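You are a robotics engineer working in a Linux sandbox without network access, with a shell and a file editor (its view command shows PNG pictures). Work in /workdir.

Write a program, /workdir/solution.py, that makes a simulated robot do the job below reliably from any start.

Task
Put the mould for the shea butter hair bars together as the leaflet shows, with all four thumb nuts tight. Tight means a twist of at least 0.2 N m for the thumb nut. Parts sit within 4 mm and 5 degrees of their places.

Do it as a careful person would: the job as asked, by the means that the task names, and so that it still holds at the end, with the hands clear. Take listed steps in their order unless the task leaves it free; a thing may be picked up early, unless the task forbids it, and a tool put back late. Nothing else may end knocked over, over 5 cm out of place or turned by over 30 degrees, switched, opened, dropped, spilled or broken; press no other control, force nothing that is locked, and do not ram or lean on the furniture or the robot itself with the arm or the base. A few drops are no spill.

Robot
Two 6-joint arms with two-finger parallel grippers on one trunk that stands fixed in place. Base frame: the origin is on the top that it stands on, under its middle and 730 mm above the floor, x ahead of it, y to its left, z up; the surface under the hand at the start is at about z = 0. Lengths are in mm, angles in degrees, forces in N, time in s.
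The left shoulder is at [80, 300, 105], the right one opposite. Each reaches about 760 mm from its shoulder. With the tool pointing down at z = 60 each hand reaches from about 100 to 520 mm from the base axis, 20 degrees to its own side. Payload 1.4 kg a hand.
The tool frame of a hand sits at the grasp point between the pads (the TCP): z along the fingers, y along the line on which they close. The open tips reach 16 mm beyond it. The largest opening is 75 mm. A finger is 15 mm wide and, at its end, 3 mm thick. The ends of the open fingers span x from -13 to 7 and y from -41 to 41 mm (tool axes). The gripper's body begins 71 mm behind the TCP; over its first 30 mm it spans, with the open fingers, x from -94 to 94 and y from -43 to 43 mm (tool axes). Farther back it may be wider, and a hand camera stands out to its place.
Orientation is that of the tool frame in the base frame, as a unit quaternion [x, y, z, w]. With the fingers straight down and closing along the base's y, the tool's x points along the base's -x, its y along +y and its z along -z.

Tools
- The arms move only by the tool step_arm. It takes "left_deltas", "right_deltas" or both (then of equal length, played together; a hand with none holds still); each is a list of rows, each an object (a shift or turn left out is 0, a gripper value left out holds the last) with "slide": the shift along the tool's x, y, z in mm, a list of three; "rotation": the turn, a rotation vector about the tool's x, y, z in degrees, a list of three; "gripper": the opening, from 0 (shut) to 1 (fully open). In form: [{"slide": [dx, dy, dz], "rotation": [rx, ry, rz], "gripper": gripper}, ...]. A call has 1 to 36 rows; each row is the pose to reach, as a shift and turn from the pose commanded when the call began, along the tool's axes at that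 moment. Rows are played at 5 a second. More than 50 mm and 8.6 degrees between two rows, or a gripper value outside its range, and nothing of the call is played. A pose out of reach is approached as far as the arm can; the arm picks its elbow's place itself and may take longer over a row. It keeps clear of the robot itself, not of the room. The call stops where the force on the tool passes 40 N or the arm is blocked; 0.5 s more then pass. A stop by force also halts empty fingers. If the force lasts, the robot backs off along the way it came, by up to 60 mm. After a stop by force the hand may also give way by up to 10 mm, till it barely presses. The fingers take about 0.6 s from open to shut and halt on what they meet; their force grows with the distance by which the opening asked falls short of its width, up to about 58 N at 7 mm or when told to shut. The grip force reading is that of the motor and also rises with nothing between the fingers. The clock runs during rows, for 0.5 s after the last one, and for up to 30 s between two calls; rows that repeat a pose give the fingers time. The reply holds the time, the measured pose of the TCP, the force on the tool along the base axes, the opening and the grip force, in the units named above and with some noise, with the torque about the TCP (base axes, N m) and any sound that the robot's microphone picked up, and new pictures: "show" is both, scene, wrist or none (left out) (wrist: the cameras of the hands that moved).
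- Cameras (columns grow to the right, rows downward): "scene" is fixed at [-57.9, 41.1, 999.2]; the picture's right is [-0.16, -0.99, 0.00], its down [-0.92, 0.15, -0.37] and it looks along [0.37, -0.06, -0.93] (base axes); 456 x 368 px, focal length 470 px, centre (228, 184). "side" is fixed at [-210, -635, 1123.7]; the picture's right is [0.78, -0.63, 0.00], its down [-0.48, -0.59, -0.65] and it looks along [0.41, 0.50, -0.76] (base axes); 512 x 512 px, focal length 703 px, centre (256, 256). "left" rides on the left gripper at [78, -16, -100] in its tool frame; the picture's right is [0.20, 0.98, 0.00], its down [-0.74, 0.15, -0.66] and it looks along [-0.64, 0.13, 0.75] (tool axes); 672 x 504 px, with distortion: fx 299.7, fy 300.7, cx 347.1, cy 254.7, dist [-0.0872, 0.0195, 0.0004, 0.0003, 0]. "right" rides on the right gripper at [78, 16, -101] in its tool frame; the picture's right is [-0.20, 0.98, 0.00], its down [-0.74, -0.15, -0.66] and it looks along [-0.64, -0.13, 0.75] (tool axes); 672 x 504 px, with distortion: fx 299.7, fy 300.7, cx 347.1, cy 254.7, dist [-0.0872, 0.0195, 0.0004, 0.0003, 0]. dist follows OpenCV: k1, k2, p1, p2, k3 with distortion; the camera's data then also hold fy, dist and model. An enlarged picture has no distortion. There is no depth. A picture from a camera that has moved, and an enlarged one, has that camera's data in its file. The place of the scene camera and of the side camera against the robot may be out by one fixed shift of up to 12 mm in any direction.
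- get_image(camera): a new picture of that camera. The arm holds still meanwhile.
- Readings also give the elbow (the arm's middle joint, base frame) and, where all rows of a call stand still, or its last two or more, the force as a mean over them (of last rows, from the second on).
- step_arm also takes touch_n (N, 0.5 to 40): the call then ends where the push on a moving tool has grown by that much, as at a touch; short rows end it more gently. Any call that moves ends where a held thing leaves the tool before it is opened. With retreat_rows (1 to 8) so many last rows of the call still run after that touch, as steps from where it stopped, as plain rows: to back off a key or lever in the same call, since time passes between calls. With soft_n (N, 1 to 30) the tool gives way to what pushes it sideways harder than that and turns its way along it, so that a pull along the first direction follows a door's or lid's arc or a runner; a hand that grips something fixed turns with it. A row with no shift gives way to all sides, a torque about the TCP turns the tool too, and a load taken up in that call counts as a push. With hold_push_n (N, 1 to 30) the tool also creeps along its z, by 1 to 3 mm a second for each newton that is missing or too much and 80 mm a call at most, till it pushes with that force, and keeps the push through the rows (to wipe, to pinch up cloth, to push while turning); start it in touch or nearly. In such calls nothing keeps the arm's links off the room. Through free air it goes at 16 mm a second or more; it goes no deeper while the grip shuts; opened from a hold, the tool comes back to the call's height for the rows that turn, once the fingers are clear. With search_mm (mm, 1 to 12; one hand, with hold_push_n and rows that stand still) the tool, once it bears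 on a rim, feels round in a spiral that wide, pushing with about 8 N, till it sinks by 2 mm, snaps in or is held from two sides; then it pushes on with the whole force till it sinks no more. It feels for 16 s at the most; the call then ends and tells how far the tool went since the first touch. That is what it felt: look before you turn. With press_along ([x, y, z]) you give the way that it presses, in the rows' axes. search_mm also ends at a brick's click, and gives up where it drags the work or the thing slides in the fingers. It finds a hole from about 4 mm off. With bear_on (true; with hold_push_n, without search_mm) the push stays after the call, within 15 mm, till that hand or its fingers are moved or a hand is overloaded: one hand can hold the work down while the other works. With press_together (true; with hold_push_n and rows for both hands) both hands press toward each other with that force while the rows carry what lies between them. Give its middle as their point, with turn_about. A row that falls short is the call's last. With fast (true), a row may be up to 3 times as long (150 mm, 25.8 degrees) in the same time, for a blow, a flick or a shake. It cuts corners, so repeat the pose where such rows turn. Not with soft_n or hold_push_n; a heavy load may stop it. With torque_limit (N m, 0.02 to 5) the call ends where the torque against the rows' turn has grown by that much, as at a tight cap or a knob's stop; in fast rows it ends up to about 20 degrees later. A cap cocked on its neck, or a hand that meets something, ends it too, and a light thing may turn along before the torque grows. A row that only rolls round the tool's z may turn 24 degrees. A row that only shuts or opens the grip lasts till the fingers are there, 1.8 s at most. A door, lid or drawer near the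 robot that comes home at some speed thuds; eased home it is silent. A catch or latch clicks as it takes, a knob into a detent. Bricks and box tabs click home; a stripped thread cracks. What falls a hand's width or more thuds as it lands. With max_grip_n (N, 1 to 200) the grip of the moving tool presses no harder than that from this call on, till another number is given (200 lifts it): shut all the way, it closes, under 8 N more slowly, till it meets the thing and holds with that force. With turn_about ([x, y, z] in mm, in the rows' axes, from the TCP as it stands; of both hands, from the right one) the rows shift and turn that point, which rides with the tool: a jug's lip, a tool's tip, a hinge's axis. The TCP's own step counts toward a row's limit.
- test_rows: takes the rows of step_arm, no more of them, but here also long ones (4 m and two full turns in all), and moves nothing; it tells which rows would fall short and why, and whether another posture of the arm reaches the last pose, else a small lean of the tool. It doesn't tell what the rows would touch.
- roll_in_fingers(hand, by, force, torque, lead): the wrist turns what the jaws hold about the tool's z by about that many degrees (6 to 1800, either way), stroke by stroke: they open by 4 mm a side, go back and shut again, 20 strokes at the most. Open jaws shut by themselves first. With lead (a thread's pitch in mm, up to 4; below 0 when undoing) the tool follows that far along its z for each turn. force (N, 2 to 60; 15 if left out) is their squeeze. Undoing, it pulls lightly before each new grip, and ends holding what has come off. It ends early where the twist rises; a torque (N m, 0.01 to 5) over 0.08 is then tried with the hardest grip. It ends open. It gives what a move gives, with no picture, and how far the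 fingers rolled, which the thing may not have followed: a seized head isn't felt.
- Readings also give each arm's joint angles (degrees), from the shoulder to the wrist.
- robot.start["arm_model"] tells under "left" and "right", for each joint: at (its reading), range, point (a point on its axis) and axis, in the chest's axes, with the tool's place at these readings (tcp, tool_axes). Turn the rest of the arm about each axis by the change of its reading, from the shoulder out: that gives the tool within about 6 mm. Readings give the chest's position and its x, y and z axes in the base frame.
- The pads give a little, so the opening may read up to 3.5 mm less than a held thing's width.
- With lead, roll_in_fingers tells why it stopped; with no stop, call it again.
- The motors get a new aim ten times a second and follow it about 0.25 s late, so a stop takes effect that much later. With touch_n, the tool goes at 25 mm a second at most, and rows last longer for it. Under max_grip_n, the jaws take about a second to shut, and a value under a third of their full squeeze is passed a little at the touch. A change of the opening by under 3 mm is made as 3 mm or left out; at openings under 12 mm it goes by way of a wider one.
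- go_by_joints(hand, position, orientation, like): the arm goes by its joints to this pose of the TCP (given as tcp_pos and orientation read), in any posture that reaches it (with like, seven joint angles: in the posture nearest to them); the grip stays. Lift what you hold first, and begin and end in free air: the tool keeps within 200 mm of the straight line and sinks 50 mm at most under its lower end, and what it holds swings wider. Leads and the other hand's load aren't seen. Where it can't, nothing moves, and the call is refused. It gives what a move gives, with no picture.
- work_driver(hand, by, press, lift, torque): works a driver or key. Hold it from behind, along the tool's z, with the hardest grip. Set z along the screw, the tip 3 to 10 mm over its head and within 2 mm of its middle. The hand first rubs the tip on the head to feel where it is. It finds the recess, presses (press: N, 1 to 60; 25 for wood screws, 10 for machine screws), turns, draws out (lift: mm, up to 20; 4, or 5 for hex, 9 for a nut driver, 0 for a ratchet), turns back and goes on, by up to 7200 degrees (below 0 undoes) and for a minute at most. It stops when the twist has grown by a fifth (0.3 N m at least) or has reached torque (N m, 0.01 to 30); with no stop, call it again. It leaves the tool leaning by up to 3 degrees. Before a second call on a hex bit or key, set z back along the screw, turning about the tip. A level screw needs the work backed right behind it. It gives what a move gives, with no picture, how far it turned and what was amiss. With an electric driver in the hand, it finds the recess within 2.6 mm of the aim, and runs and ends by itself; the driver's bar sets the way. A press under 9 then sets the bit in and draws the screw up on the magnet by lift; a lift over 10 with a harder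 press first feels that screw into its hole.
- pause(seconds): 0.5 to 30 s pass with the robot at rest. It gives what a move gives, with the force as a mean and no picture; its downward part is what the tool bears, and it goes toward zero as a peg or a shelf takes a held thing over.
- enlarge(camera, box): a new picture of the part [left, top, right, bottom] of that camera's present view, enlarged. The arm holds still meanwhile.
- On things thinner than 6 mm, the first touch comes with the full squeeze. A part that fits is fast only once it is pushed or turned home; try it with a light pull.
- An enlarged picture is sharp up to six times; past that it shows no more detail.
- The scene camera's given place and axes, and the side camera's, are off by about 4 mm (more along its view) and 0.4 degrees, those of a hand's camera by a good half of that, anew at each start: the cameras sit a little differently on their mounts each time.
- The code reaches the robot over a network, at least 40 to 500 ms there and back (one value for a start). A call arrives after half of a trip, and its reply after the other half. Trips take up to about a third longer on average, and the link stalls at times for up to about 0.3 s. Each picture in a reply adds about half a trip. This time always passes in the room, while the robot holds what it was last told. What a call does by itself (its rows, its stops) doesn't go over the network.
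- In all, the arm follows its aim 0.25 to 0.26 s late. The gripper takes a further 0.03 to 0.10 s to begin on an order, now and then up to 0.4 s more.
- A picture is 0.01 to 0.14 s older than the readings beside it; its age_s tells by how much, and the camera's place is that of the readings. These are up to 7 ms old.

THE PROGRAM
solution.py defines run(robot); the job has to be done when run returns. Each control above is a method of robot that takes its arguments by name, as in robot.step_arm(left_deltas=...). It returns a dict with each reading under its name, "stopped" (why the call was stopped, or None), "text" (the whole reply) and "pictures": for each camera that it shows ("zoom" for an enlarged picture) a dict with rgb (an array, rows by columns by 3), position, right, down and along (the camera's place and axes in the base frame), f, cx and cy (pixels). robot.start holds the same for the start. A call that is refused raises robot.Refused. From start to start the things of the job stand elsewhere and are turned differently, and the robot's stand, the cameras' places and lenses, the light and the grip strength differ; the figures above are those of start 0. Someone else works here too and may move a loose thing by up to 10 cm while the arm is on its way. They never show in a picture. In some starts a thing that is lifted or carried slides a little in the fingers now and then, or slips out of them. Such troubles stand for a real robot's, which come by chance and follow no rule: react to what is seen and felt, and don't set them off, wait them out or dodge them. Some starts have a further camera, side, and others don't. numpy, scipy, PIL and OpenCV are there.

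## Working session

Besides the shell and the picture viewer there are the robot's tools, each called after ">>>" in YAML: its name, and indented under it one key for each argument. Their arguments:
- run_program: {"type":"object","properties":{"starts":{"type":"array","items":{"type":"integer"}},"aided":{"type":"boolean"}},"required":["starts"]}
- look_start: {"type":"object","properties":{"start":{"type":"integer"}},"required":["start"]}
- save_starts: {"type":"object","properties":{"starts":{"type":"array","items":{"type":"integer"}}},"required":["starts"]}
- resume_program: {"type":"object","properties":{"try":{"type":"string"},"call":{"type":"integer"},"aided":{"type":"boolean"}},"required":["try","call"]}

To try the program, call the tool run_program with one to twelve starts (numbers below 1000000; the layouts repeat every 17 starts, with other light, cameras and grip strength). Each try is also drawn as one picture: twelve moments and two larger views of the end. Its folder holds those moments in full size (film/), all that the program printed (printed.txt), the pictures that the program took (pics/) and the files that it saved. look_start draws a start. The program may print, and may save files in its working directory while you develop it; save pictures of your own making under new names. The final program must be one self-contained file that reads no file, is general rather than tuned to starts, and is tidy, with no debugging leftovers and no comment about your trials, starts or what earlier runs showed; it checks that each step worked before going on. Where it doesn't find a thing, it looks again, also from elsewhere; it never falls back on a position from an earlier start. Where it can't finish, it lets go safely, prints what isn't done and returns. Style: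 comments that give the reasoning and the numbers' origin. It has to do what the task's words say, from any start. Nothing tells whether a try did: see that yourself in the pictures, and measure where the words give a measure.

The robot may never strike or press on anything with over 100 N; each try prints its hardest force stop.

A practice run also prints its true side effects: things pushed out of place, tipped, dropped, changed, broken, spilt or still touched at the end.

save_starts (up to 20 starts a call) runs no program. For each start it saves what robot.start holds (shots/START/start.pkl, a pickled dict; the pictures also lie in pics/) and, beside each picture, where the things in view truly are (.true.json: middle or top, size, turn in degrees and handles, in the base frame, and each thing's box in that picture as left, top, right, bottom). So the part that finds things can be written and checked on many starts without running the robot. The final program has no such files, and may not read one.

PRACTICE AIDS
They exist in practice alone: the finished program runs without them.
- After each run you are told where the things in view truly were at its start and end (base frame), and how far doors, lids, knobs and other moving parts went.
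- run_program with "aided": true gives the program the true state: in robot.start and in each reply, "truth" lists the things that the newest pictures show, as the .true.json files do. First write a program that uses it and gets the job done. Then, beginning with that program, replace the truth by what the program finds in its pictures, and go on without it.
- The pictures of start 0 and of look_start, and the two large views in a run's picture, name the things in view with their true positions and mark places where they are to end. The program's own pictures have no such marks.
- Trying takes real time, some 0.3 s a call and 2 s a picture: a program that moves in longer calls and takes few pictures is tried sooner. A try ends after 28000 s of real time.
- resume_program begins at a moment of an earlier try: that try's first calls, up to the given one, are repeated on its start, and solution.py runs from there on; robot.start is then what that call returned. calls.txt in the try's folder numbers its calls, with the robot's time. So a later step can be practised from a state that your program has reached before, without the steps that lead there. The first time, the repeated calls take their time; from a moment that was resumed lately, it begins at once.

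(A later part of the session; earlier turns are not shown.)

```bash
cd /workdir; ls; wc -l src/*.py; cat build.sh; ls runs | tail -15
```

```text
__pycache__
a.txt
an1.py
an10.py
an11.py
an12.py
an13.py
an2.py
an3.py
an4.py
an5.py
an6.py
an7.py
an8.py
an9.py
b.txt
build.sh
bundle.py
bundle2.py
chk.py
crop.py
dev_draw.py
dev_hand.py
dev_head.py
dev_search0.py
devlib.py
e1.py
e2.py
e3.py
e4.py
edit.py
exp1.py
exp2.py
exp3.py
exp4.py
exp_base.py
layouts.pkl
log11.pkl
m1.py
m2.py
mem.txt
mklay.py
monitor.sh
mont.py
names.py
old
pics
plot.py
r_drop.py
r_drop2.py
r_exp5.py
r_full.py
r_inj.py
r_mix.py
r_noside.py
r_nut.py
r_survey.py
replay.py
runs
shots
show.py
snaps
solution.py
src
start0
t1.py
t10.py
t11.py
t12.py
t13.py
t14.py
t15.py
t16.py
t17.py
t18.py
t19.py
t2.py
t20.py
t21.py
t22.py
t23.py
t24.py
t25.py
t26.py
t27.py
t28.py
t29.py
t3.py
t30.py
t4.py
t5.py
t6.py
t7.py
t8.py
t9.py
tl.py
v
   166 src/a_geom.py
   217 src/b_shapes.py
   159 src/c_sight.py
   307 src/d_world.py
   321 src/e_arm.py
   200 src/f_find.py
   205 src/g_plan.py
   287 src/h_survey.py
   697 src/i_job.py
    11 src/j_run.py
  2570 total
#!/bin/bash
# usage: build.sh file...   (dev build)
cd /workdir; cat src/a_*.py dev_head.py src/[b-z]_*.py "$@" > solution.py; python3 -m py_compile solution.py && echo built $(wc -l < solution.py)
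021_start220
021_start225
021_start226
022_start0
022_start1
022_start10
022_start11
022_start13
022_start16
022_start2
022_start3
022_start4
022_start5
022_start6
022_start8
```

```bash
cd /workdir; cat src/a_geom.py src/b_shapes.py src/c_sight.py
```

```text
import contextlib
import itertools
import math
import numpy as np
import cv2
from scipy.linalg import block_diag
from scipy.spatial import ConvexHull
from scipy.spatial.distance import cdist
from scipy.spatial.transform import Rotation

# ----------------------------------------------------------------------------------------------
# Poses are 4 x 4 matrices; lengths are in mm and angles in degrees unless a name says radians.
# ----------------------------------------------------------------------------------------------
UP = np.array([0.0, 0.0, 1.0])


class Trouble(Exception):
    """A step did not work; the message says what was seen or felt."""


class Hopeless(Exception):
    """Trying again would not help."""


class Hemmed(Exception):
    """No hand has room to take the part that this is raised with."""


class Stopped(Trouble):
    """The robot ended a move before its last row."""


def unit(v):
    v = np.asarray(v, float)
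    return v / np.linalg.norm(v)


def rodrigues(rotvec_rad):
    return cv2.Rodrigues(np.asarray(rotvec_rad, float).reshape(3, 1))[0]


def pose(position=(0, 0, 0), turn=(0, 0, 0)):
    """The pose with this position and this rotation vector."""
    T = np.eye(4)
    T[:3, :3] = rodrigues(np.radians(turn))
    T[:3, 3] = position
    return T


def flat_pose(x, y, z, yaw):
    return pose((x, y, z), (0, 0, yaw))


inverse = np.linalg.inv


def apply(T, points):
    """The points moved by one pose, or by each of a stack of poses."""
    shift = T[:3, 3] if T.ndim == 2 else T[..., None, :3, 3]
    return np.asarray(points, float) @ np.swapaxes(T[..., :3, :3], -1, -2) + shift


def turn_of(T):
    """The rotation vector of a pose or of a rotation matrix."""
    return Rotation.from_matrix(T[..., :3, :3]).as_rotvec(degrees=True)


def yaw_of(T):
    return math.degrees(math.atan2(T[1, 0], T[0, 0]))


def shifted(T, by):
    out = T.copy()
    out[..., :3, 3] += by
    return out


def blend(A, B, share):
    """The pose that lies this share of the way from A to B."""
    out = A @ pose(turn=share * turn_of(inverse(A) @ B))
    out[:3, 3] = (1 - share) * A[:3, 3] + share * B[:3, 3]
    return out


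def gap(A, B):
    """Distance and angle between two poses."""
    return np.linalg.norm(A[:3, 3] - B[:3, 3]), np.linalg.norm(turn_of(inverse(A) @ B))


def ramp(value, off, on):
    """0 at off and beyond, 1 at on and beyond."""
    return np.clip((value - off) / (on - off), 0, 1)


def cross(a, b):
    """np.cross without its overhead."""
    return np.stack([a[..., 1] * b[..., 2] - a[..., 2] * b[..., 1],
                     a[..., 2] * b[..., 0] - a[..., 0] * b[..., 2],
                     a[..., 0] * b[..., 1] - a[..., 1] * b[..., 0]], -1)


def skew(v):
    return np.array([[0, -v[2], v[1]], [v[2], 0, -v[0]], [-v[1], v[0], 0]])


def jacobian(chain, point):
    """How a point that rides with the tool shifts (mm) and turns (degrees) per degree of each joint."""
    _, points, axes = chain
    return np.vstack([math.radians(1) * cross(axes, point - points).T, axes.T])


class Kinematics:
    """One arm as robot.start["arm_model"] describes it: a turning base, three joints that bend in its
    upright plane, one that swings the hand sideways and one that rolls it. Takes stacks of postures too."""
    REAL = [0, 1, 3, 4, 5, 6]                     # the third reading belongs to no joint
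    SQUARE = np.array([0, 0, 90, 0, 90, 0.0])     # the upper arm upright, the hand level and straight ahead

    def __init__(self, model, chest):
        self.zero = np.array(model["at"])[self.REAL]
        self.low, self.high = np.array(model["range"])[self.REAL].T
        self.points = np.array(model["point"])[self.REAL] + chest
        self.axes = np.array([unit(model["axis"][i]) for i in self.REAL])
        self.skews = np.array([skew(a) for a in self.axes])
        self.tool = pose(np.array(model["tcp"]) + chest, turn_of(np.array(model["tool_axes"]).T))
        self.base = self.points[0, :2]
        tool, points, axes = self.chain(self.SQUARE)
        self.signs = np.round(axes[range(6), [2, 1, 1, 1, 2, 0]])
        wrist = np.array([points[4, 0], self.base[1], points[5, 2]])    # where the last two axes cross
        self.wrist, self.level = apply(inverse(tool), wrist), tool[:3, :3]
        in_plane = [complex(p[0] - self.base[0], p[2]) for p in (*points[1:4], wrist)]
        self.shoulder, (self.upper, self.fore, self.palm) = in_plane[0], np.diff(in_plane)

    def chain(self, q):
        """The tool's pose, a point on each joint's axis, and those axes."""
        a = np.radians(q - self.zero)[..., None, None]
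        turns = np.eye(3) + np.sin(a) * self.skews + (1 - np.cos(a)) * (self.skews @ self.skews)
        links = np.zeros(turns.shape[:-2] + (4, 4))
        links[..., :3, :3], links[..., 3, 3] = turns, 1
        links[..., :3, 3] = self.points - (turns @ self.points[..., None])[..., 0]
        for i in range(1, 6):
            links[..., i, :, :] = links[..., i - 1, :, :] @ links[..., i, :, :]
        turns = links[..., :3, :3]
        return (links[..., 5, :, :] @ self.tool, (turns @ self.points[..., None])[..., 0] + links[..., :3, 3],
                (turns @ self.axes[..., None])[..., 0])

    def forward(self, q):
        return self.chain(q)[0]

    def solve(self, T):
        """The elbow-up posture for a tool pose, whatever the joints' ranges; NaN where it is out of reach."""
        wrist = T[..., :3, :3] @ self.wrist + T[..., :3, 3]
        out = wrist[..., 0] - self.base[0] + 1j * (wrist[..., 1] - self.base[1])
        R = T[..., :3, :3] @ self.level.T
        flat = (R[..., 0, :] + 1j * R[..., 1, :]) * np.exp(-1j * np.angle(out))[..., None]
        # With the base's turn taken out, R is a pitch about y, a swing about z and a roll about x.
        pitch = np.arctan2(-R[..., 2, 0], flat.real[..., 0])
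        swing = np.arcsin(np.clip(flat.imag[..., 0], -1, 1))
        roll = np.arctan2(-flat.imag[..., 2], flat.imag[..., 1])
        span = abs(out) + 1j * wrist[..., 2] - self.palm * np.exp(-1j * pitch) - self.shoulder
        a, b = abs(self.upper), abs(self.fore)
        cosine = (abs(span) ** 2 - a * a - b * b) / (2 * a * b)
        bend = np.arccos(np.where(abs(cosine) <= 1, cosine, np.nan))
        shoulder = np.angle(self.upper / span) - np.arctan2(b * np.sin(bend), a + b * np.cos(bend))
        elbow = bend - np.angle(self.upper / self.fore)
        turns = np.stack([np.angle(out), shoulder, elbow, pitch - shoulder - elbow, swing, roll], -1)
        return self.SQUARE + self.signs * np.degrees(turns)


# ----------------------------------------------------------------------------------------------
# The shapes of the things. Each has its origin in the middle of its underside, x along its length.
# The sizes are measured on close pictures of the parts.
# ----------------------------------------------------------------------------------------------
PLATE, FEET = (233.8, 141.5, 14.1), 2.5    # the plate's height includes its feet
STUD_X, STUD_Y, STUD_TOP, STUD_RADIUS = 97.45, 55.25, 80.9, 2.7
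THREAD_FOOT = 69.5                # the studs are bright and threaded from here up
HOLE_RADIUS = 3.55
WALL, END, LONG, CROSS = (222.0, 19.85, 45.0), (96.0, 8.0, 45.0), (166.0, 3.05, 44.0), (96.0, 3.05, 60.0)
CELL, END_X = 40.85, 84.3         # from the middle of the mould to the outer cross dividers and to the end walls
BAR, NUT, BLOCK = (134.0, 27.8, 14.0), (26.2, 26.2, 15.2), (212.0, 184.2, 15.8)
HUB, HUB_RADIUS = 5.5, 7.3        # a nut's knurled disc stands this high on its narrower hub
LEAFLET, LEAFLET_SLOPE = (420.0, 297.0, 3.0), 62.0    # an A3 board on an easel
# The block has a slot every 36 mm, whose floor is 5 mm above the table.
RACK = [(kind, flat_pose(36 * i - 90, 0, 5, -90)) for i, kind in enumerate(["cross"] * 3 + ["end"] * 2 + ["long"])]
FLOOR = PLATE[2]
RIM = FLOOR + WALL[2]
# The leaflet's steps with the places on the base. The walls' grooves (at their -y) face inward.
STEPS = {
    "wall": [flat_pose(0, side * STUD_Y, FLOOR, 90 - 90 * side) for side in (1, -1)],
    "end": [flat_pose(side * END_X, 0, FLOOR, -90 * side) for side in (1, -1)],
    "long": [flat_pose(0, 0, FLOOR, 0)],
    "cross": [flat_pose(x, 0, FLOOR, 90) for x in (0, -CELL, CELL)],
    "bar": [flat_pose(side * STUD_X, 0, RIM, 90) for side in (1, -1)],
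    "nut": [flat_pose(x, y, RIM + BAR[2], 0) for x in (-STUD_X, STUD_X) for y in (-STUD_Y, STUD_Y)]}
NAMES = {"base": "base", "wall": "long wall", "end": "end wall", "long": "long divider", "cross": "cross divider",
         "bar": "clamp bar", "nut": "thumb nut", "block": "slotted block"}


def box_planes(low, high):
    """A box as the planes [normal, offset] that bound it: inside, normal . p <= offset."""
    return np.c_[np.vstack([np.eye(3), -np.eye(3)]), np.r_[high, -np.array(low, float)]]


def post_planes(x, y, radius, foot, top):
    a = np.radians(np.arange(0, 360, 36.0))
    sides = np.c_[np.cos(a), np.sin(a), 0 * a, radius + x * np.cos(a) + y * np.sin(a)]
    return np.vstack([sides, [0, 0, 1, top], [0, 0, -1, -foot]])


def hull_planes(corners):
    return np.unique(np.round(ConvexHull(corners).equations, 6), axis=0) * [1, 1, 1, -1]


def stacked(solids):
    """Convex solids in one array; those with fewer planes repeat their first."""
    most = max(len(s) for s in solids)
    return np.array([np.vstack([s] + [s[:1]] * (most - len(s))) for s in solids])


def rectangle(length, width):
    return [(-length / 2, -width / 2), (length / 2, -width / 2), (length / 2, width / 2), (-length / 2, width / 2)]


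def prism_edges(outline, axis, low, high):
    """Edges as start, end and the normals of the two faces that meet there. The outline runs
    anticlockwise, in (x, y) for the axis z and in (x, z) for the axis y."""
    u, v, w = np.eye(3)[[0, 1, 2] if axis == "z" else [0, 2, 1]]
    corners = [a * u + b * v for a, b in outline]
    sides = list(zip(corners, corners[1:] + corners[:1]))
    ways = [unit(b - a) for a, b in sides]
    normals = [(d @ v) * u - (d @ u) * v for d in ways]
    edges = []
    for i, (a, b) in enumerate(sides):
        edges += [(a + low * w, b + low * w, normals[i], -w), (a + high * w, b + high * w, normals[i], w)]
        if ways[i - 1] @ normals[i] > 0.5:    # a hollow corner shows no edge
            edges.append((a + low * w, a + high * w, normals[i - 1], normals[i]))
    return edges


class Shape:
    """What a camera can see of a thing, what the thing hides, and the room that it takes."""

    def __init__(self, colour, size):
        self.colour, self.size = colour, np.array(size)
        self.middle = self.size * UP / 2
        self.edges = []
        self.rims = []       # level circles: x, y, z, radius, a post's "end" or "foot" or a "hole", facing up (1) or down
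        self.posts = []      # upright cylinders: x, y, radius, foot, top
        self.spots = []      # points on the faces, with their normals
        self.notches = []    # the middles of the grooves' mouths
        self.solids = []
        self.room = [(self.middle, self.size / 2)]    # boxes as middle and half size

    def box(self, low, high):
        """Adds a solid box with spots on its faces."""
        self.solids.append(box_planes(low, high))
        spacing = max(8.0, self.size[1] / 10)
        grid = [np.linspace(a, b, 2 * max(1, int((b - a) / spacing)) + 1)[1::2] for a, b in zip(low, high)]
        for axis in range(3):
            for side, at in ((-1, low[axis]), (1, high[axis])):
                face = [[at] if i == axis else grid[i] for i in range(3)]
                self.spots += [(p, side * np.eye(3)[axis]) for p in itertools.product(*face)]

    def finish(self):
        self.edges = np.array(self.edges, float).reshape(-1, 4, 3)
        self.spots = np.array(self.spots, float).reshape(-1, 2, 3)
        self.solids = stacked(self.solids)
        ring = np.array([(math.cos(a), math.sin(a), 0) for a in np.radians(np.arange(0, 360, 30))])
        self.corners = np.vstack([*self.edges.transpose(1, 0, 2)[:2], *[rim[:3] + rim[3] * ring for rim in self.rims]])
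        self.bounds = box_planes(np.min([m - h for m, h in self.room], 0), np.max([m + h for m, h in self.room], 0))
        return self


def holes(hole_x, high):
    return [(x, 0, z, HOLE_RADIUS, "hole", up) for x in (-hole_x, hole_x) for z, up in ((high, 1), (0, -1))] if hole_x else []


def slab(colour, size, hole_x=None, feet=0.0):
    shape = Shape(colour, size)
    shape.edges = prism_edges(rectangle(*size[:2]), "z", feet, size[2])
    shape.box(shape.middle - shape.size / 2 + feet * UP, shape.middle + shape.size / 2)
    shape.rims = holes(hole_x, size[2])
    return shape


def grooved_wall(colour, size, grooves, hole_x=None):
    """A wall with upright grooves (middle, width) in its face at -y; they are 4.6 deep and flare by 1.3 at the top."""
    length, thick, high = size
    front, floor = -thick / 2, 4.6 - thick / 2

    def outline(flare):
        corners = rectangle(length, thick)
        notches = [(x + side * (width / 2 + flare), y) for x, width in grooves
                   for side, y in ((-1, front), (-1, floor), (1, floor), (1, front))]
        return prism_edges(corners[:1] + notches + corners[1:], "z", 0, high)

    shape = Shape(colour, size)
    shape.edges = [wide if wide[3][2] > 0 else narrow for narrow, wide in zip(outline(0), outline(1.3))]
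    shape.box((-length / 2, floor, 0), (length / 2, thick / 2, high))
    ends = [-length / 2] + [x + side * width / 2 for x, width in grooves for side in (-1, 1)] + [length / 2]
    for a, b in zip(ends[::2], ends[1::2]):
        shape.box((a, front, 0), (b, floor, high))
    shape.rims = holes(hole_x, high)
    shape.notches = [(x, front + 2, high) for x, _ in grooves]
    return shape


def sheet(colour, size, right_half, boxes):
    """An upright sheet from the right half of its outline in (x, z), filled by boxes (x0, x1, z0, z1)."""
    shape, half = Shape(colour, size), size[1] / 2
    shape.edges = prism_edges(right_half + [(-x, z) for x, z in right_half[::-1]], "y", -half, half)
    for x0, x1, z0, z1 in boxes:
        shape.box((x0, -half, z0), (x1, half, z1))
    return shape


def base_shape():
    shape = slab("grey", PLATE, feet=FEET)
    for x, y in itertools.product((-STUD_X, STUD_X), (-STUD_Y, STUD_Y)):
        shape.posts.append((x, y, STUD_RADIUS, PLATE[2], STUD_TOP - 1))
        shape.rims += [(x, y, STUD_TOP - 1.4, STUD_RADIUS, "end", 1)]    # below the tip's chamfer
        shape.rims += [(x, y, z, STUD_RADIUS, "foot", 1) for z in (THREAD_FOOT, PLATE[2] + 0.05)]
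        shape.solids.append(post_planes(x, y, STUD_RADIUS, PLATE[2], STUD_TOP))
        shape.room.append((np.array([x, y, STUD_TOP / 2]), np.array([STUD_RADIUS, STUD_RADIUS, STUD_TOP / 2])))
    return shape


def long_shape():
    """Three slots, 4 wide and chamfered by 2, reach from the top down to a height of 21."""
    end, _, high = LONG
    slot = [(4, high), (2, high - 2), (2, 21), (-2, 21), (-2, high - 2), (-4, high)]
    ribs = [(-end / 2, -CELL - 2), (2 - CELL, -2), (2, CELL - 2), (CELL + 2, end / 2)]
    return sheet("grey", LONG, [(end / 2, 0), (end / 2, high)] + [(CELL + x, z) for x, z in slot] + slot[:3],
                 [(-end / 2, end / 2, 0, 21)] + [(a, b, 21, high) for a, b in ribs])


def cross_shape():
    """One slot reaches from below up to 22.5; a tab, 32 wide, stands on the shoulders, which are 44 high."""
    end, top = CROSS[0] / 2, CROSS[2]
    shape = sheet("gold", CROSS, [(2, 22.5), (2, 2), (4, 0), (end, 0), (end, 44), (16, 44), (16, top - 4), (12, top)],
                  [(-end, -2, 0, 22.5), (2, end, 0, 22.5), (-end, end, 22.5, 44), (-16, 16, 44, top - 2)])
    shape.room = [(22 * UP, np.array([end, 1.5, 22])), (top / 2 * UP, np.array([16, 1.5, top / 2]))]
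    return shape


def nut_shape():
    shape, radius, high = Shape("gold", NUT), NUT[0] / 2, NUT[2]
    shape.posts = [(0, 0, radius, HUB, high), (0, 0, HUB_RADIUS, 0, HUB)]
    shape.solids = [post_planes(0, 0, radius - 0.3, HUB, high), post_planes(0, 0, HUB_RADIUS - 0.3, 0, HUB)]
    shape.rims = [(0, 0, *rim) for rim in ((high, radius, "end", 1), (HUB, radius, "end", -1), (HUB, HUB_RADIUS, "foot", -1),
                                           (0, HUB_RADIUS, "end", -1), (high, 3.0, "hole", 1), (0, 3.0, "hole", -1))]
    for a in np.radians(np.arange(0, 360, 20)):
        out = np.array([math.cos(a), math.sin(a), 0])
        shape.spots += [(6.5 * out + high * UP, UP), (10.5 * out + high * UP, UP), (10.5 * out + HUB * UP, -UP),
                        (radius * out + (high + HUB) / 2 * UP, out)]
    return shape


def hand_shape(mirror):
    """The outline of the open hand as its own camera sees it, in the tool's frame: the back and the front of each
    finger, the rail, and a carriage on it. The right hand is the mirror image of the left."""
    lines = [[(7.2, -37.2, 16), (-9.1, -37.1, 13.7), (-46.1, -38.5, -39.8)],
             [(7.3, -39.7, 16), (7.7, -44.5, -12.3), (8.5, -58.7, -47.9)],
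             [(7.2, 37.4, 15.8), (-6.4, 37.6, 15.6), (-46.3, 37.5, -39.7)],
             [(7.5, 39.6, 16), (7.8, 44.2, -12), (8.2, 58.7, -47.8)],
             [(2.2, -32, -70.3), (2, 2, -70.2)], [(9.2, 10, -64), (8.9, 17, -63.8)]]
    shape = Shape("grey", (1, 1, 1))
    shape.edges = np.array([(a, b, (1, 0, 0), (-1, 0, 0)) for line in lines for a, b in zip(line, line[1:])]) * (1, mirror, 1)
    shape.solids = [box_planes((0, 0, 0), (0, 0, 0))]
    return shape


SHAPES = {kind: shape.finish() for kind, shape in {
    "base": base_shape(),
    "wall": grooved_wall("wood", WALL, [(-END_X, 9.2), (-CELL, 4), (0, 4), (CELL, 4), (END_X, 9.2)], STUD_X),
    "end": grooved_wall("brown", END, [(0, 4)]),
    "long": long_shape(),
    "cross": cross_shape(),
    "bar": slab("teal", BAR, STUD_Y),
    "nut": nut_shape(),
    "block": slab("warm", BLOCK),
    "leaflet": slab("bright", LEAFLET),
    "left": hand_shape(1),
    "right": hand_shape(-1)}.items()}


# ----------------------------------------------------------------------------------------------
# Seeing: the shapes' edges are laid over a picture and pulled onto the edges found there.
# ----------------------------------------------------------------------------------------------
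def blocked(eye, points, solids):
    """Which points lie behind one of these convex solids, as seen from eye (all in one frame)."""
    normals, offsets = solids[..., :3].reshape(-1, 3), solids[..., 3].ravel()
    room = (offsets - normals @ eye).astype(np.float32)
    rate = ((points - eye) @ normals.T).astype(np.float32)
    rate[np.abs(rate) < 1e-6] = 1e-6
    at = room / rate
    dims = (len(points),) + solids.shape[:2]
    enter = np.where(rate < 0, at, 0).reshape(dims).max(2)
    leave = np.where(rate > 0, at, 1).reshape(dims).min(2)
    return (enter < np.minimum(leave, 1)).any(1)


# Brightness, red against green and yellow against blue: some edges show in the hue alone.
OPPONENT = np.array([[0.33, 0.34, 0.33], [0.9, -0.9, 0.0], [0.35, 0.35, -0.7]], np.float32).T
DIRECTIONS = 8
CONTRAST = 0.028    # an edge counts half where the picture changes by this share of its brightness per pixel


def direction_bin(across):
    return np.round(np.arctan2(across[..., 1], across[..., 0]) * DIRECTIONS / math.pi).astype(int) % DIRECTIONS


class View:
    """One picture with its lens. camera is the frame that it was taken from."""

    def __init__(self, picture, camera):
        self.camera = camera
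        self.rgb = picture["rgb"]
        self.height, self.width = self.rgb.shape[:2]
        self.focal = np.array([picture["f"], picture.get("fy", picture["f"])])
        self.centre = np.array([picture["cx"], picture["cy"]]) - 0.5    # the first pixel's middle is at 0.5
        self.dist = np.array(picture.get("dist", np.zeros(5)), float)
        self.smooth = cv2.GaussianBlur(self.rgb.astype(np.float32), (0, 0), 0.7)
        self.kept = {}
        self.ordinal = picture.get("ordinal")  # DBG

    def project(self, points):
        """Pixels of points given in the camera's frame."""
        xy = points[..., :2] / np.maximum(points[..., 2:], 1.0)
        if self.dist.any():
            k1, k2, p1, p2, k3 = self.dist
            x, y = xy[..., 0], xy[..., 1]
            r2 = x * x + y * y
            scale = 1 + r2 * (k1 + r2 * (k2 + r2 * k3))
            xy = np.stack([x * scale + 2 * p1 * x * y + p2 * (r2 + 2 * x * x),
                           y * scale + p1 * (r2 + 2 * y * y) + 2 * p2 * x * y], -1)
        return xy * self.focal + self.centre

    def lens(self, points):
        """How the pixel (2) moves with each point (3) of the camera's frame."""
        at = self.project(points)
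        return np.stack([(self.project(points + 0.01 * e) - at) / 0.01 for e in np.eye(3)], -1)

    def shows(self, points, margin=4):
        u = self.project(points)
        inside = (u > margin).all(-1) & (u < [self.width - 1 - margin, self.height - 1 - margin]).all(-1)
        return inside & (points[..., 2] > 20)

    @staticmethod
    def read(image, pixels):
        """The image at these pixels (rows x columns x 2)."""
        return cv2.remap(image, pixels.astype(np.float32), None, cv2.INTER_LINEAR, borderMode=cv2.BORDER_REPLICATE)

    def likeness(self, colour):
        """How well each pixel has this colour, from 0 to 1. The limits lie midway between the colours that
        the parts and the table have in these cameras; ratios to green change little with the light."""
        if "hue" not in self.kept:
            logs = np.log(self.smooth + 4)
            self.kept["hue"] = logs[..., 0] - logs[..., 1], logs[..., 2] - logs[..., 1], logs[..., 1].copy()
        if colour not in self.kept:
            red, blue, light = self.kept["hue"]
            orange = red + 0.35 * blue    # 0 for yellow, brass and the table, 0.16 for wood, 0.27 for the end walls
            self.kept[colour] = {
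                "teal": lambda: ramp(red, -0.03, -0.2) * ramp(blue, 0.3, 0.15),
                "wood": lambda: ramp(red, 0.15, 0.24) * ramp(orange, 0.05, 0.11) * ramp(blue, -0.05, -0.15),
                "brown": lambda: ramp(red, 0.18, 0.28) * ramp(orange, 0.13, 0.2) * ramp(light, 4.8, 4.4),
                "gold": lambda: ramp(blue, -0.36, -0.55) * ramp(orange, 0.16, 0.08),
                "warm": lambda: ramp(red, 0.15, 0.24) * ramp(blue, -0.05, -0.15),
                "grey": lambda: ramp(red, -0.2, -0.08) * ramp(red, 0.3, 0.2) * ramp(blue, -0.55, -0.38),
                "bright": lambda: self.likeness("grey") * ramp(light - np.median(light), 0.1, 0.3),
            }[colour]().astype(np.float32)
        return self.kept[colour]

    def maps(self, colours, reach):
        """Shrunken maps that answer to an edge of each direction within reach pixels, and then one for each
        colour, with the factor that they are shrunk by."""
        if "edges" not in self.kept:
            image = self.smooth @ OPPONENT
            gx, gy = cv2.Sobel(image, -1, 1, 0, scale=1 / 8), cv2.Sobel(image, -1, 0, 1, scale=1 / 8)
            xx, xy, yy = [cv2.transform(a, np.ones((1, 3))) for a in (gx * gx, gx * gy, gy * gy)]
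            square = (xx + yy) / (image[..., 0] + 40) ** 2
            strength = (255 * square / (square + CONTRAST ** 2)).astype(np.uint8)
            below = (np.arctan2(2 * xy, xx - yy) * (DIRECTIONS / math.tau) + DIRECTIONS).astype(np.uint8) % DIRECTIONS
            self.kept["edges"] = [strength * ((below == b) | (below == (b - 1) % DIRECTIONS)) for b in range(DIRECTIONS)]
        shrink = max(1, int(reach / 1.5))
        window = np.ones((2 * int(0.7 * reach) + 1,) * 2, np.uint8)
        layers = [cv2.dilate(edges, window)[::shrink, ::shrink] / np.float32(255) for edges in self.kept["edges"]]
        layers += [self.likeness(colour)[::shrink, ::shrink] for colour in colours]
        layers = np.array([cv2.GaussianBlur(layer, (0, 0), 0.6 * reach / shrink) for layer in layers])
        layers[:DIRECTIONS] -= 0.7 * layers[:DIRECTIONS].mean(0)    # print and clutter have edges of all directions
        layers[:, [0, -1], :] = layers[:, :, [0, -1]] = 0
        return layers, shrink


def look_up(maps, layer, pixels):
    layers, shrink = maps
    at = np.clip(pixels / shrink + 0.5, 0, np.float32(layers.shape[:0:-1]) - 1).astype(np.int32)
    return layers[layer, at[..., 1], at[..., 0]]


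def outline_points(shape, eye, focal):
    """Points, some 6 px apart, on those edges of a shape that face the eye (in the shape's frame): place,
    way, outward normal, whether the edge is part of the outline, and a number for each edge."""
    out = []
    if len(shape.edges):
        a, b, n1, n2 = shape.edges.transpose(1, 0, 2)
        sight = eye - (a + b) / 2
        far = np.linalg.norm(sight, axis=1)
        facing = np.c_[(sight * n1).sum(1), (sight * n2).sum(1)] / far[:, None]
        pixels = focal * np.linalg.norm(cross(b - a, sight), axis=1) / far ** 2
        # A face seen almost edge-on has its two edges too close together to tell apart.
        keep = (facing.max(1) > 0.07) & ((facing.min(1) > 0.07) | (facing.min(1) < 0)) & (pixels > 4)
        counts = np.where(keep, np.clip(pixels / 6, 1, 60), 0).astype(int)
        which = np.repeat(np.arange(len(a)), counts)
        share = (np.arange(len(which)) - np.repeat(np.cumsum(counts) - counts, counts) + 0.5) / counts[which]
        way = (b - a)[which]
        out.append((a[which] + share[:, None] * way, way / np.linalg.norm(way, axis=1)[:, None],
                    (n1 + n2)[which], facing.min(1)[which] < 0, which))
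    number = len(shape.edges)
    for x, y, z, radius, kind, up in shape.rims:
        sight = eye - (x, y, z)
        around = 2 * math.pi * radius * focal / np.linalg.norm(sight)
        a = np.linspace(0, 2 * math.pi, int(np.clip(around / 3.5, 8, 48)), endpoint=False)
        outward = np.c_[np.cos(a), np.sin(a), 0 * a]
        side, face = outward @ sight > radius, np.full(len(a), up * sight[2] > 0)    # which of the two are seen
        keep = {"end": side | face, "foot": side & face, "hole": face}[kind] & (around > 12)
        out.append((((x, y, z) + radius * outward)[keep], np.c_[-np.sin(a), np.cos(a), 0 * a][keep],
                    (up * UP + (-outward if kind == "hole" else outward))[keep], ((kind != "end") | (side != face))[keep],
                    (number + np.arange(len(a)) * 4 // len(a))[keep]))
        number += 4
    for x, y, radius, foot, top in shape.posts:
        sight = eye - (x, y, (foot + top) / 2)
        level = max(np.linalg.norm(sight[:2]), 1e-6)
        count = int(min(40, focal * (top - foot) * level / (sight @ sight) / 6))
        for side in (-1, 1):
            if count and level > 2 * radius:
                a = math.atan2(sight[1], sight[0]) + side * math.acos(radius / level)
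                outward = np.array([math.cos(a), math.sin(a), 0])
                heights = foot + (top - foot) * (np.arange(count) + 0.5) / count
                out.append(((x, y, 0) + radius * outward + heights[:, None] * UP, np.tile(UP, (count, 1)),
                            np.tile(outward, (count, 1)), np.ones(count, bool), np.full(count, number)))
            number += 1
    return [np.concatenate(part) for part in zip(*out)]
```

```bash
cd /workdir; cat src/d_world.py
```

```text
# ----------------------------------------------------------------------------------------------
# What is known: every pose with its uncertainty, in one Kalman filter that each picture improves.
# A spread is the standard deviation along and about a frame's own x, y and z.
# ----------------------------------------------------------------------------------------------
def own_motion(T):
    """What a mm along and a degree about each axis of a frame at T do: shift at the base's origin, turn in radians."""
    turn = math.radians(1) * T[:3, :3]
    return np.block([[T[:3, :3], skew(T[:3, 3]) @ turn], [np.zeros((3, 3)), turn]])


class Frame:
    """A pose relative to a parent frame (None: the base frame), with six slots in the filter."""

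    def __init__(self, world, parent, local, spread):
        self.world, self.parent, self.local = world, parent, local
        self.slots = world.enrol(self, spread)

    def pose(self):
        return self.local if self.parent is None else self.parent.pose() @ self.local

    def motion(self):
        """How the frame moves per unit of each slot."""
        G = np.zeros((6, len(self.world.doubt))) if self.parent is None else self.parent.motion()
        G[:, self.slots] += own_motion(self.pose())
        return G

    def state(self):
        return self.parent, self.local

    def correct(self, state, by):
        self.parent, self.local = state[0], state[1] @ pose(by[:3], by[3:]) if by.any() else state[1]

    def put(self, parent, local, spread=np.zeros(6)):
        """Starts afresh from this pose."""
        self.parent, self.local = parent, local
        self.world.doubt[self.slots, :] = self.world.doubt[:, self.slots] = 0
        self.loosen(spread)

    def loosen(self, spread, parents_axes=False):
        axes = self.local[:3, :3].T if parents_axes else np.eye(3)
        root = block_diag(axes, axes) * spread
        self.world.doubt[self.slots, self.slots] += root @ root.T


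class Thing(Frame):
    def __init__(self, world, kind):
        super().__init__(world, None, np.eye(4), np.zeros(6))
        self.kind, self.shape = kind, SHAPES[kind]
        self.known = False
        self.count, self.match, self.fill = 0, 0.0, 0.0    # in the last picture: edge points, edges and colour found
        self.evidence = 0.0                                # the edges found there less those missed
        world.things.append(self)

    def middle(self):
        return apply(self.pose(), self.shape.middle)

    def family(self):
        """The thing and all that rides on it."""
        return [self] + [t for t in self.world.present() if t.parent is self]

    def lie(self, T, spread, spread_yaw):
        """Starts afresh at rest on the table, where it can only shift and turn in the table's plane."""
        self.put(None, T)
        self.shove(spread, spread_yaw)
        self.loosen([0.1, 0.1, 0.1, 0.03, 0.03, 0.03])
        self.known = True

    def shove(self, spread, spread_yaw):
        """Allows for its having been pushed about on the table."""
        self.loosen([spread, spread, 0, 0, 0, spread_yaw], parents_axes=True)

    def turn_round(self):
        """Takes the thing to be turned by half a turn about its own z."""
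        signs = np.array([-1, -1, 1, -1, -1, 1])
        self.local = self.local @ flat_pose(0, 0, 0, 180)
        self.world.doubt[self.slots, :] *= signs[:, None]
        self.world.doubt[:, self.slots] *= signs

    def in_view(self):
        return self.count >= 12

    def agrees(self):
        """Where a thing truly is, most of its edges and its colour show; beside it, few do. Bright metal may
        mirror another colour, so nearly all of many edges will do too."""
        return self.in_view() and (self.match > 0.42 and self.fill > 0.45 or self.match > 0.8 and self.count > 30)


def most_agree(things):
    """What rides on a thing may hide most of it, so the greater part of all their edges decides."""
    return 2 * sum(t.count for t in things if t.agrees()) > sum(t.count for t in things if t.in_view())


class World:
    def __init__(self):
        self.doubt = np.zeros((0, 0))    # the covariance of all slots
        self.members, self.things, self.arms = [], [], []
        self.random = np.random.default_rng(0)

    def enrol(self, member, spread):
        first = len(self.doubt)
        self.doubt = block_diag(self.doubt, np.diag(np.square(spread)))
        self.members.append(member)
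        return slice(first, len(self.doubt))

    def present(self):
        return [t for t in self.things if t.known]

    def save(self):
        return [m.state() for m in self.members], self.doubt.copy()

    def restore(self, saved, by=None):
        """Goes back to a saved state, corrected by so much in each slot."""
        self.doubt = saved[1].copy()
        by = np.zeros(len(self.doubt)) if by is None else by
        for member, state in zip(self.members, saved[0]):
            member.correct(state, by[member.slots])

    def hidden(self, view, points):
        """Which points (base frame) some thing or arm hides from this view."""
        eye = view.camera.pose()[:3, 3]
        out = np.zeros(len(points), bool)
        for thing in self.present():
            back = inverse(thing.pose())
            near, there = apply(back, eye), apply(back, points)
            maybe = np.flatnonzero(~out & blocked(near, there, thing.shape.bounds[None]))
            if len(maybe):
                out[maybe] = blocked(near, there[maybe], thing.shape.solids)
        for arm in self.arms:
            out[~out] = arm.hides(view.camera, points[~out])
        return out


class Marks:
    """The edge points and the coloured spots of some things that a view should show. Spots have edge -1."""

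    def __init__(self, world, view, things):
        self.view, self.things = view, things
        camera, rows = view.camera.pose(), []
        for i, thing in enumerate(things):
            T = thing.pose()
            eye = apply(inverse(T), camera[:3, 3])
            place, way, normal, outline, edge = outline_points(thing.shape, eye, view.focal[0])
            spots, faces = thing.shape.spots.transpose(1, 0, 2)
            facing = np.flatnonzero(((eye - spots) * faces).sum(1) > 0.2 * np.linalg.norm(eye - spots, axis=1))
            facing = facing[::len(facing) // 70 + 1]
            place, normal = np.vstack([place, spots[facing]]), np.vstack([normal, faces[facing]])
            way, outline = np.vstack([way, faces[facing]]), np.r_[outline, np.zeros(len(facing), bool)]
            keep = view.shows(apply(inverse(camera) @ T, place))
            parts = (np.full(len(place), i), place, way @ T[:3, :3].T, outline,
                     np.r_[edge + 1000 * i, np.full(len(facing), -1)], apply(T, place + 0.25 * normal))
            rows.append([part[keep] for part in parts])
        *parts, lifted = [np.concatenate(part) for part in zip(*rows)]
        keep = ~world.hidden(view, lifted)
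        self.owner, self.place, way, self.outline, self.edge = [part[keep] for part in parts]
        self.on_edge = self.edge >= 0
        self.update()
        self.lens = view.lens(self.seen) @ camera[:3, :3].T
        along = np.einsum("nij,nj->ni", self.lens, way)
        self.across = np.c_[-along[:, 1], along[:, 0]] / np.maximum(np.linalg.norm(along, axis=1), 1e-9)[:, None]
        _, group, sizes = np.unique(self.edge, return_inverse=True, return_counts=True)
        self.fellows = sizes[group]    # how many points share each point's edge
        self.found = None              # once judged, how surely the picture has an edge at each point

    def update(self):
        poses = np.array([t.pose() for t in self.things])[self.owner]
        self.where = np.einsum("nij,nj->ni", poses[:, :3, :3], self.place) + poses[:, :3, 3]
        self.seen = apply(inverse(self.view.camera.pose()), self.where)
        self.pixels = self.view.project(self.seen)

    def slopes(self):
        """How each point moves in the picture (2) per unit of each slot."""
        rows = np.concatenate([self.lens, cross(self.where[:, None], self.lens)], 2)
        own = self.view.camera.motion()
        out = np.zeros(rows.shape[:2] + own.shape[1:])
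        for i in np.unique(self.owner):
            out[self.owner == i] = rows[self.owner == i] @ (self.things[i].motion() - own)
        return out

    def worth(self):
        """An edge point's say in a score. Long edges still match when a thing is off along them, so count less."""
        return self.on_edge * np.where(self.outline, 1, 0.5) / np.sqrt(np.maximum(self.fellows / 3, 1))

    def find_edges(self, reach):
        """Across each point, the three strongest edges within reach pixels: offsets and strengths (0 to 1)."""
        view, step = self.view, 0.5
        t = np.arange(-reach - 1.5, reach + 1.6, step)
        line = self.pixels[:, None] + t[:, None] * self.across[:, None]
        side = np.c_[-self.across[:, 1], self.across[:, 0]][:, None]
        profile = sum(view.read(view.smooth, line + s * side) for s in (-1.3, 0, 1.3)) @ OPPONENT / 3
        slope = np.linalg.norm(profile[:, 2:] - profile[:, :-2], axis=2) / (2 * step)
        a, b, c = slope[:, :-2], slope[:, 1:-1], slope[:, 2:]
        offset = t[2:-2] + step * np.clip((c - a) / np.maximum(2 * (2 * b - a - c), 1e-6), -0.5, 0.5)
        contrast = b / (profile[:, 2:-2, 0] + 40)
        strength = ((b > a) & (b >= c) & self.on_edge[:, None]) * contrast ** 2 / (contrast ** 2 + CONTRAST ** 2)
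        best = np.argsort(-strength * contrast, axis=1)[:, :3]
        return np.take_along_axis(offset, best, 1), np.take_along_axis(strength, best, 1)


def search(world, view, things):
    """Tries thousands of the errors that the filter still allows, from coarse to fine, and returns the one
    that lays the things' edges and colours best on the picture."""
    marks = Marks(world, view, things)
    if marks.on_edge.sum() < 8:
        return np.zeros(len(world.doubt))
    colours = sorted({t.shape.colour for t in things})
    worth = marks.worth() / marks.worth().sum() + 0.3 * ~marks.on_edge / max(1, (~marks.on_edge).sum())
    some = np.flatnonzero(world.random.random(len(worth)) < 300 * worth)
    worth = np.maximum(worth[some], 1 / 300).astype(np.float32)
    layer = np.where(marks.on_edge, direction_bin(marks.across),
                     DIRECTIONS + np.array([colours.index(t.shape.colour) for t in things])[marks.owner])[some]
    slopes = marks.slopes()[some].reshape(2 * len(some), -1)
    # The few combinations of errors that move the points most, each scaled to one standard deviation.
    used = np.flatnonzero(np.abs(slopes).max(0) > 1e-9)
    sizes, ways = np.linalg.eigh(world.doubt[np.ix_(used, used)])
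    sizes, ways = sizes[sizes > 1e-9], ways[:, sizes > 1e-9]
    root = world.doubt[:, used] @ ways / np.sqrt(sizes)
    effects = slopes @ root
    squares, modes = np.linalg.eigh(effects.T @ effects / len(some))
    moves = np.sqrt(squares[::-1][:np.clip((squares > 0.6 ** 2).sum(), 1, 9)])
    basis = root @ modes[:, ::-1][:, :len(moves)]
    shifts, origin = (slopes @ basis).T.astype(np.float32), marks.pixels[some].astype(np.float32)
    tries, reach = 1.2 * world.random.normal(size=(2000 if moves[0] > 4 else 700, len(moves))), max(1.5, moves[0] / 4)
    while True:
        maps = view.maps(colours, reach)
        for _ in range(2):
            pixels = origin + (tries.astype(np.float32) @ shifts).reshape(len(tries), -1, 2)
            best = tries[np.argsort(0.002 * (tries ** 2).sum(1) - look_up(maps, layer, pixels) @ worth)[:50]]
            jitter = world.random.normal(size=(600, len(moves))) * np.minimum(0.6, 0.6 * reach / moves)
            tries = np.vstack([best, np.repeat(best, 12, 0) + jitter])
        if reach <= 1.5:
            return basis @ best[0]
        reach = max(1.5, reach / 1.8)


def fit(world, view, things, by):
    """From the correction by on, pulls the things' edges onto the picture's and updates the filter."""
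    saved = world.save()
    doubt = saved[1]
    world.restore(saved, by)
    for reach in (5.0, 3.0, 2.0):
        marks = Marks(world, view, things)
        if marks.on_edge.sum() < 8:
            world.restore(saved)
            return
        offsets, strengths = marks.find_edges(reach)
        origin = marks.pixels
        # The points of one edge share its faults (0.2 px, 0.1 mm), so a long edge counts as no more than two.
        shared = 0.2 ** 2 + (0.1 * view.focal[0] / marks.seen[:, 2]) ** 2
        variance = (0.4 ** 2 + marks.fellows / 2 * shared) * np.where(marks.outline, 1, 2)
        J = np.einsum("ni,nij->nj", marks.across, marks.slopes())
        used = np.flatnonzero(np.abs(J).max(0) > 1e-9)
        J, block = J[:, used], doubt[np.ix_(used, used)]
        for width in reach * np.array([0.5, 0.35, 0.25]):
            misses = offsets - ((marks.pixels - origin) * marks.across).sum(1)[:, None]
            shares = strengths * np.exp(-0.5 * (misses / width) ** 2)
            shares /= shares.sum(1)[:, None] + 0.15    # the rest goes to "no edge here"
            weight = shares.sum(1) / (variance + 0.3 * width ** 2)
            miss = (shares * misses).sum(1) / np.maximum(shares.sum(1), 1e-9)
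            H = J.T @ (weight[:, None] * J)
            gain = np.linalg.solve(np.eye(len(used)) + block @ H, doubt[used]).T
            by = gain @ (J.T @ (weight * miss) + H @ by[used])
            world.restore(saved, by)
            marks.update()
    after = doubt - gain @ H @ doubt[used]
    world.doubt = (after + after.T) / 2


def judge(world, view, things):
    """Notes for each thing how much of it is in view, and how much of its edges and colour the picture has."""
    marks = Marks(world, view, things)
    found, worth = np.zeros(len(marks.owner)), marks.worth()
    if len(found):
        offsets, strengths = marks.find_edges(2.0)
        slack = 1.0 + 0.3 * view.focal[0] / marks.seen[:, 2:]    # 1 px and 0.3 mm
        found = (ramp(strengths, 0.15, 0.5) * (np.abs(offsets) < slack)).max(1)
    for i, thing in enumerate(things):
        edges, spots = (marks.owner == i) & marks.on_edge, (marks.owner == i) & ~marks.on_edge
        thing.count = int(edges.sum())
        thing.match = found[edges] @ worth[edges] / max(worth[edges].sum(), 1e-9)
        thing.evidence, thing.fill = (2 * found[edges] - 1) @ worth[edges], 1.0
        if spots.sum() > 3:
            thing.fill = float(view.read(view.likeness(thing.shape.colour), marks.pixels[None, spots]).mean())
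    marks.found = found
    view.marks = marks  # DBG
    return marks


def measure(world, view, things):
    """Improves the filter with those of the things that the picture shows where they are thought to be."""
    judge(world, view, things)
    view.all = things  # DBG
    things = [t for t in things if t.count]
    saved = world.save()
    for _ in range(3):
        if not things:
            return
        fit(world, view, things, search(world, view, things))
        judge(world, view, things)
        good = [t for t in things if t.agrees()]
        if len(good) == sum(t.in_view() for t in things) and good:
            return
        world.restore(saved)
        things = good
    for thing in things:
        thing.count = 0
```

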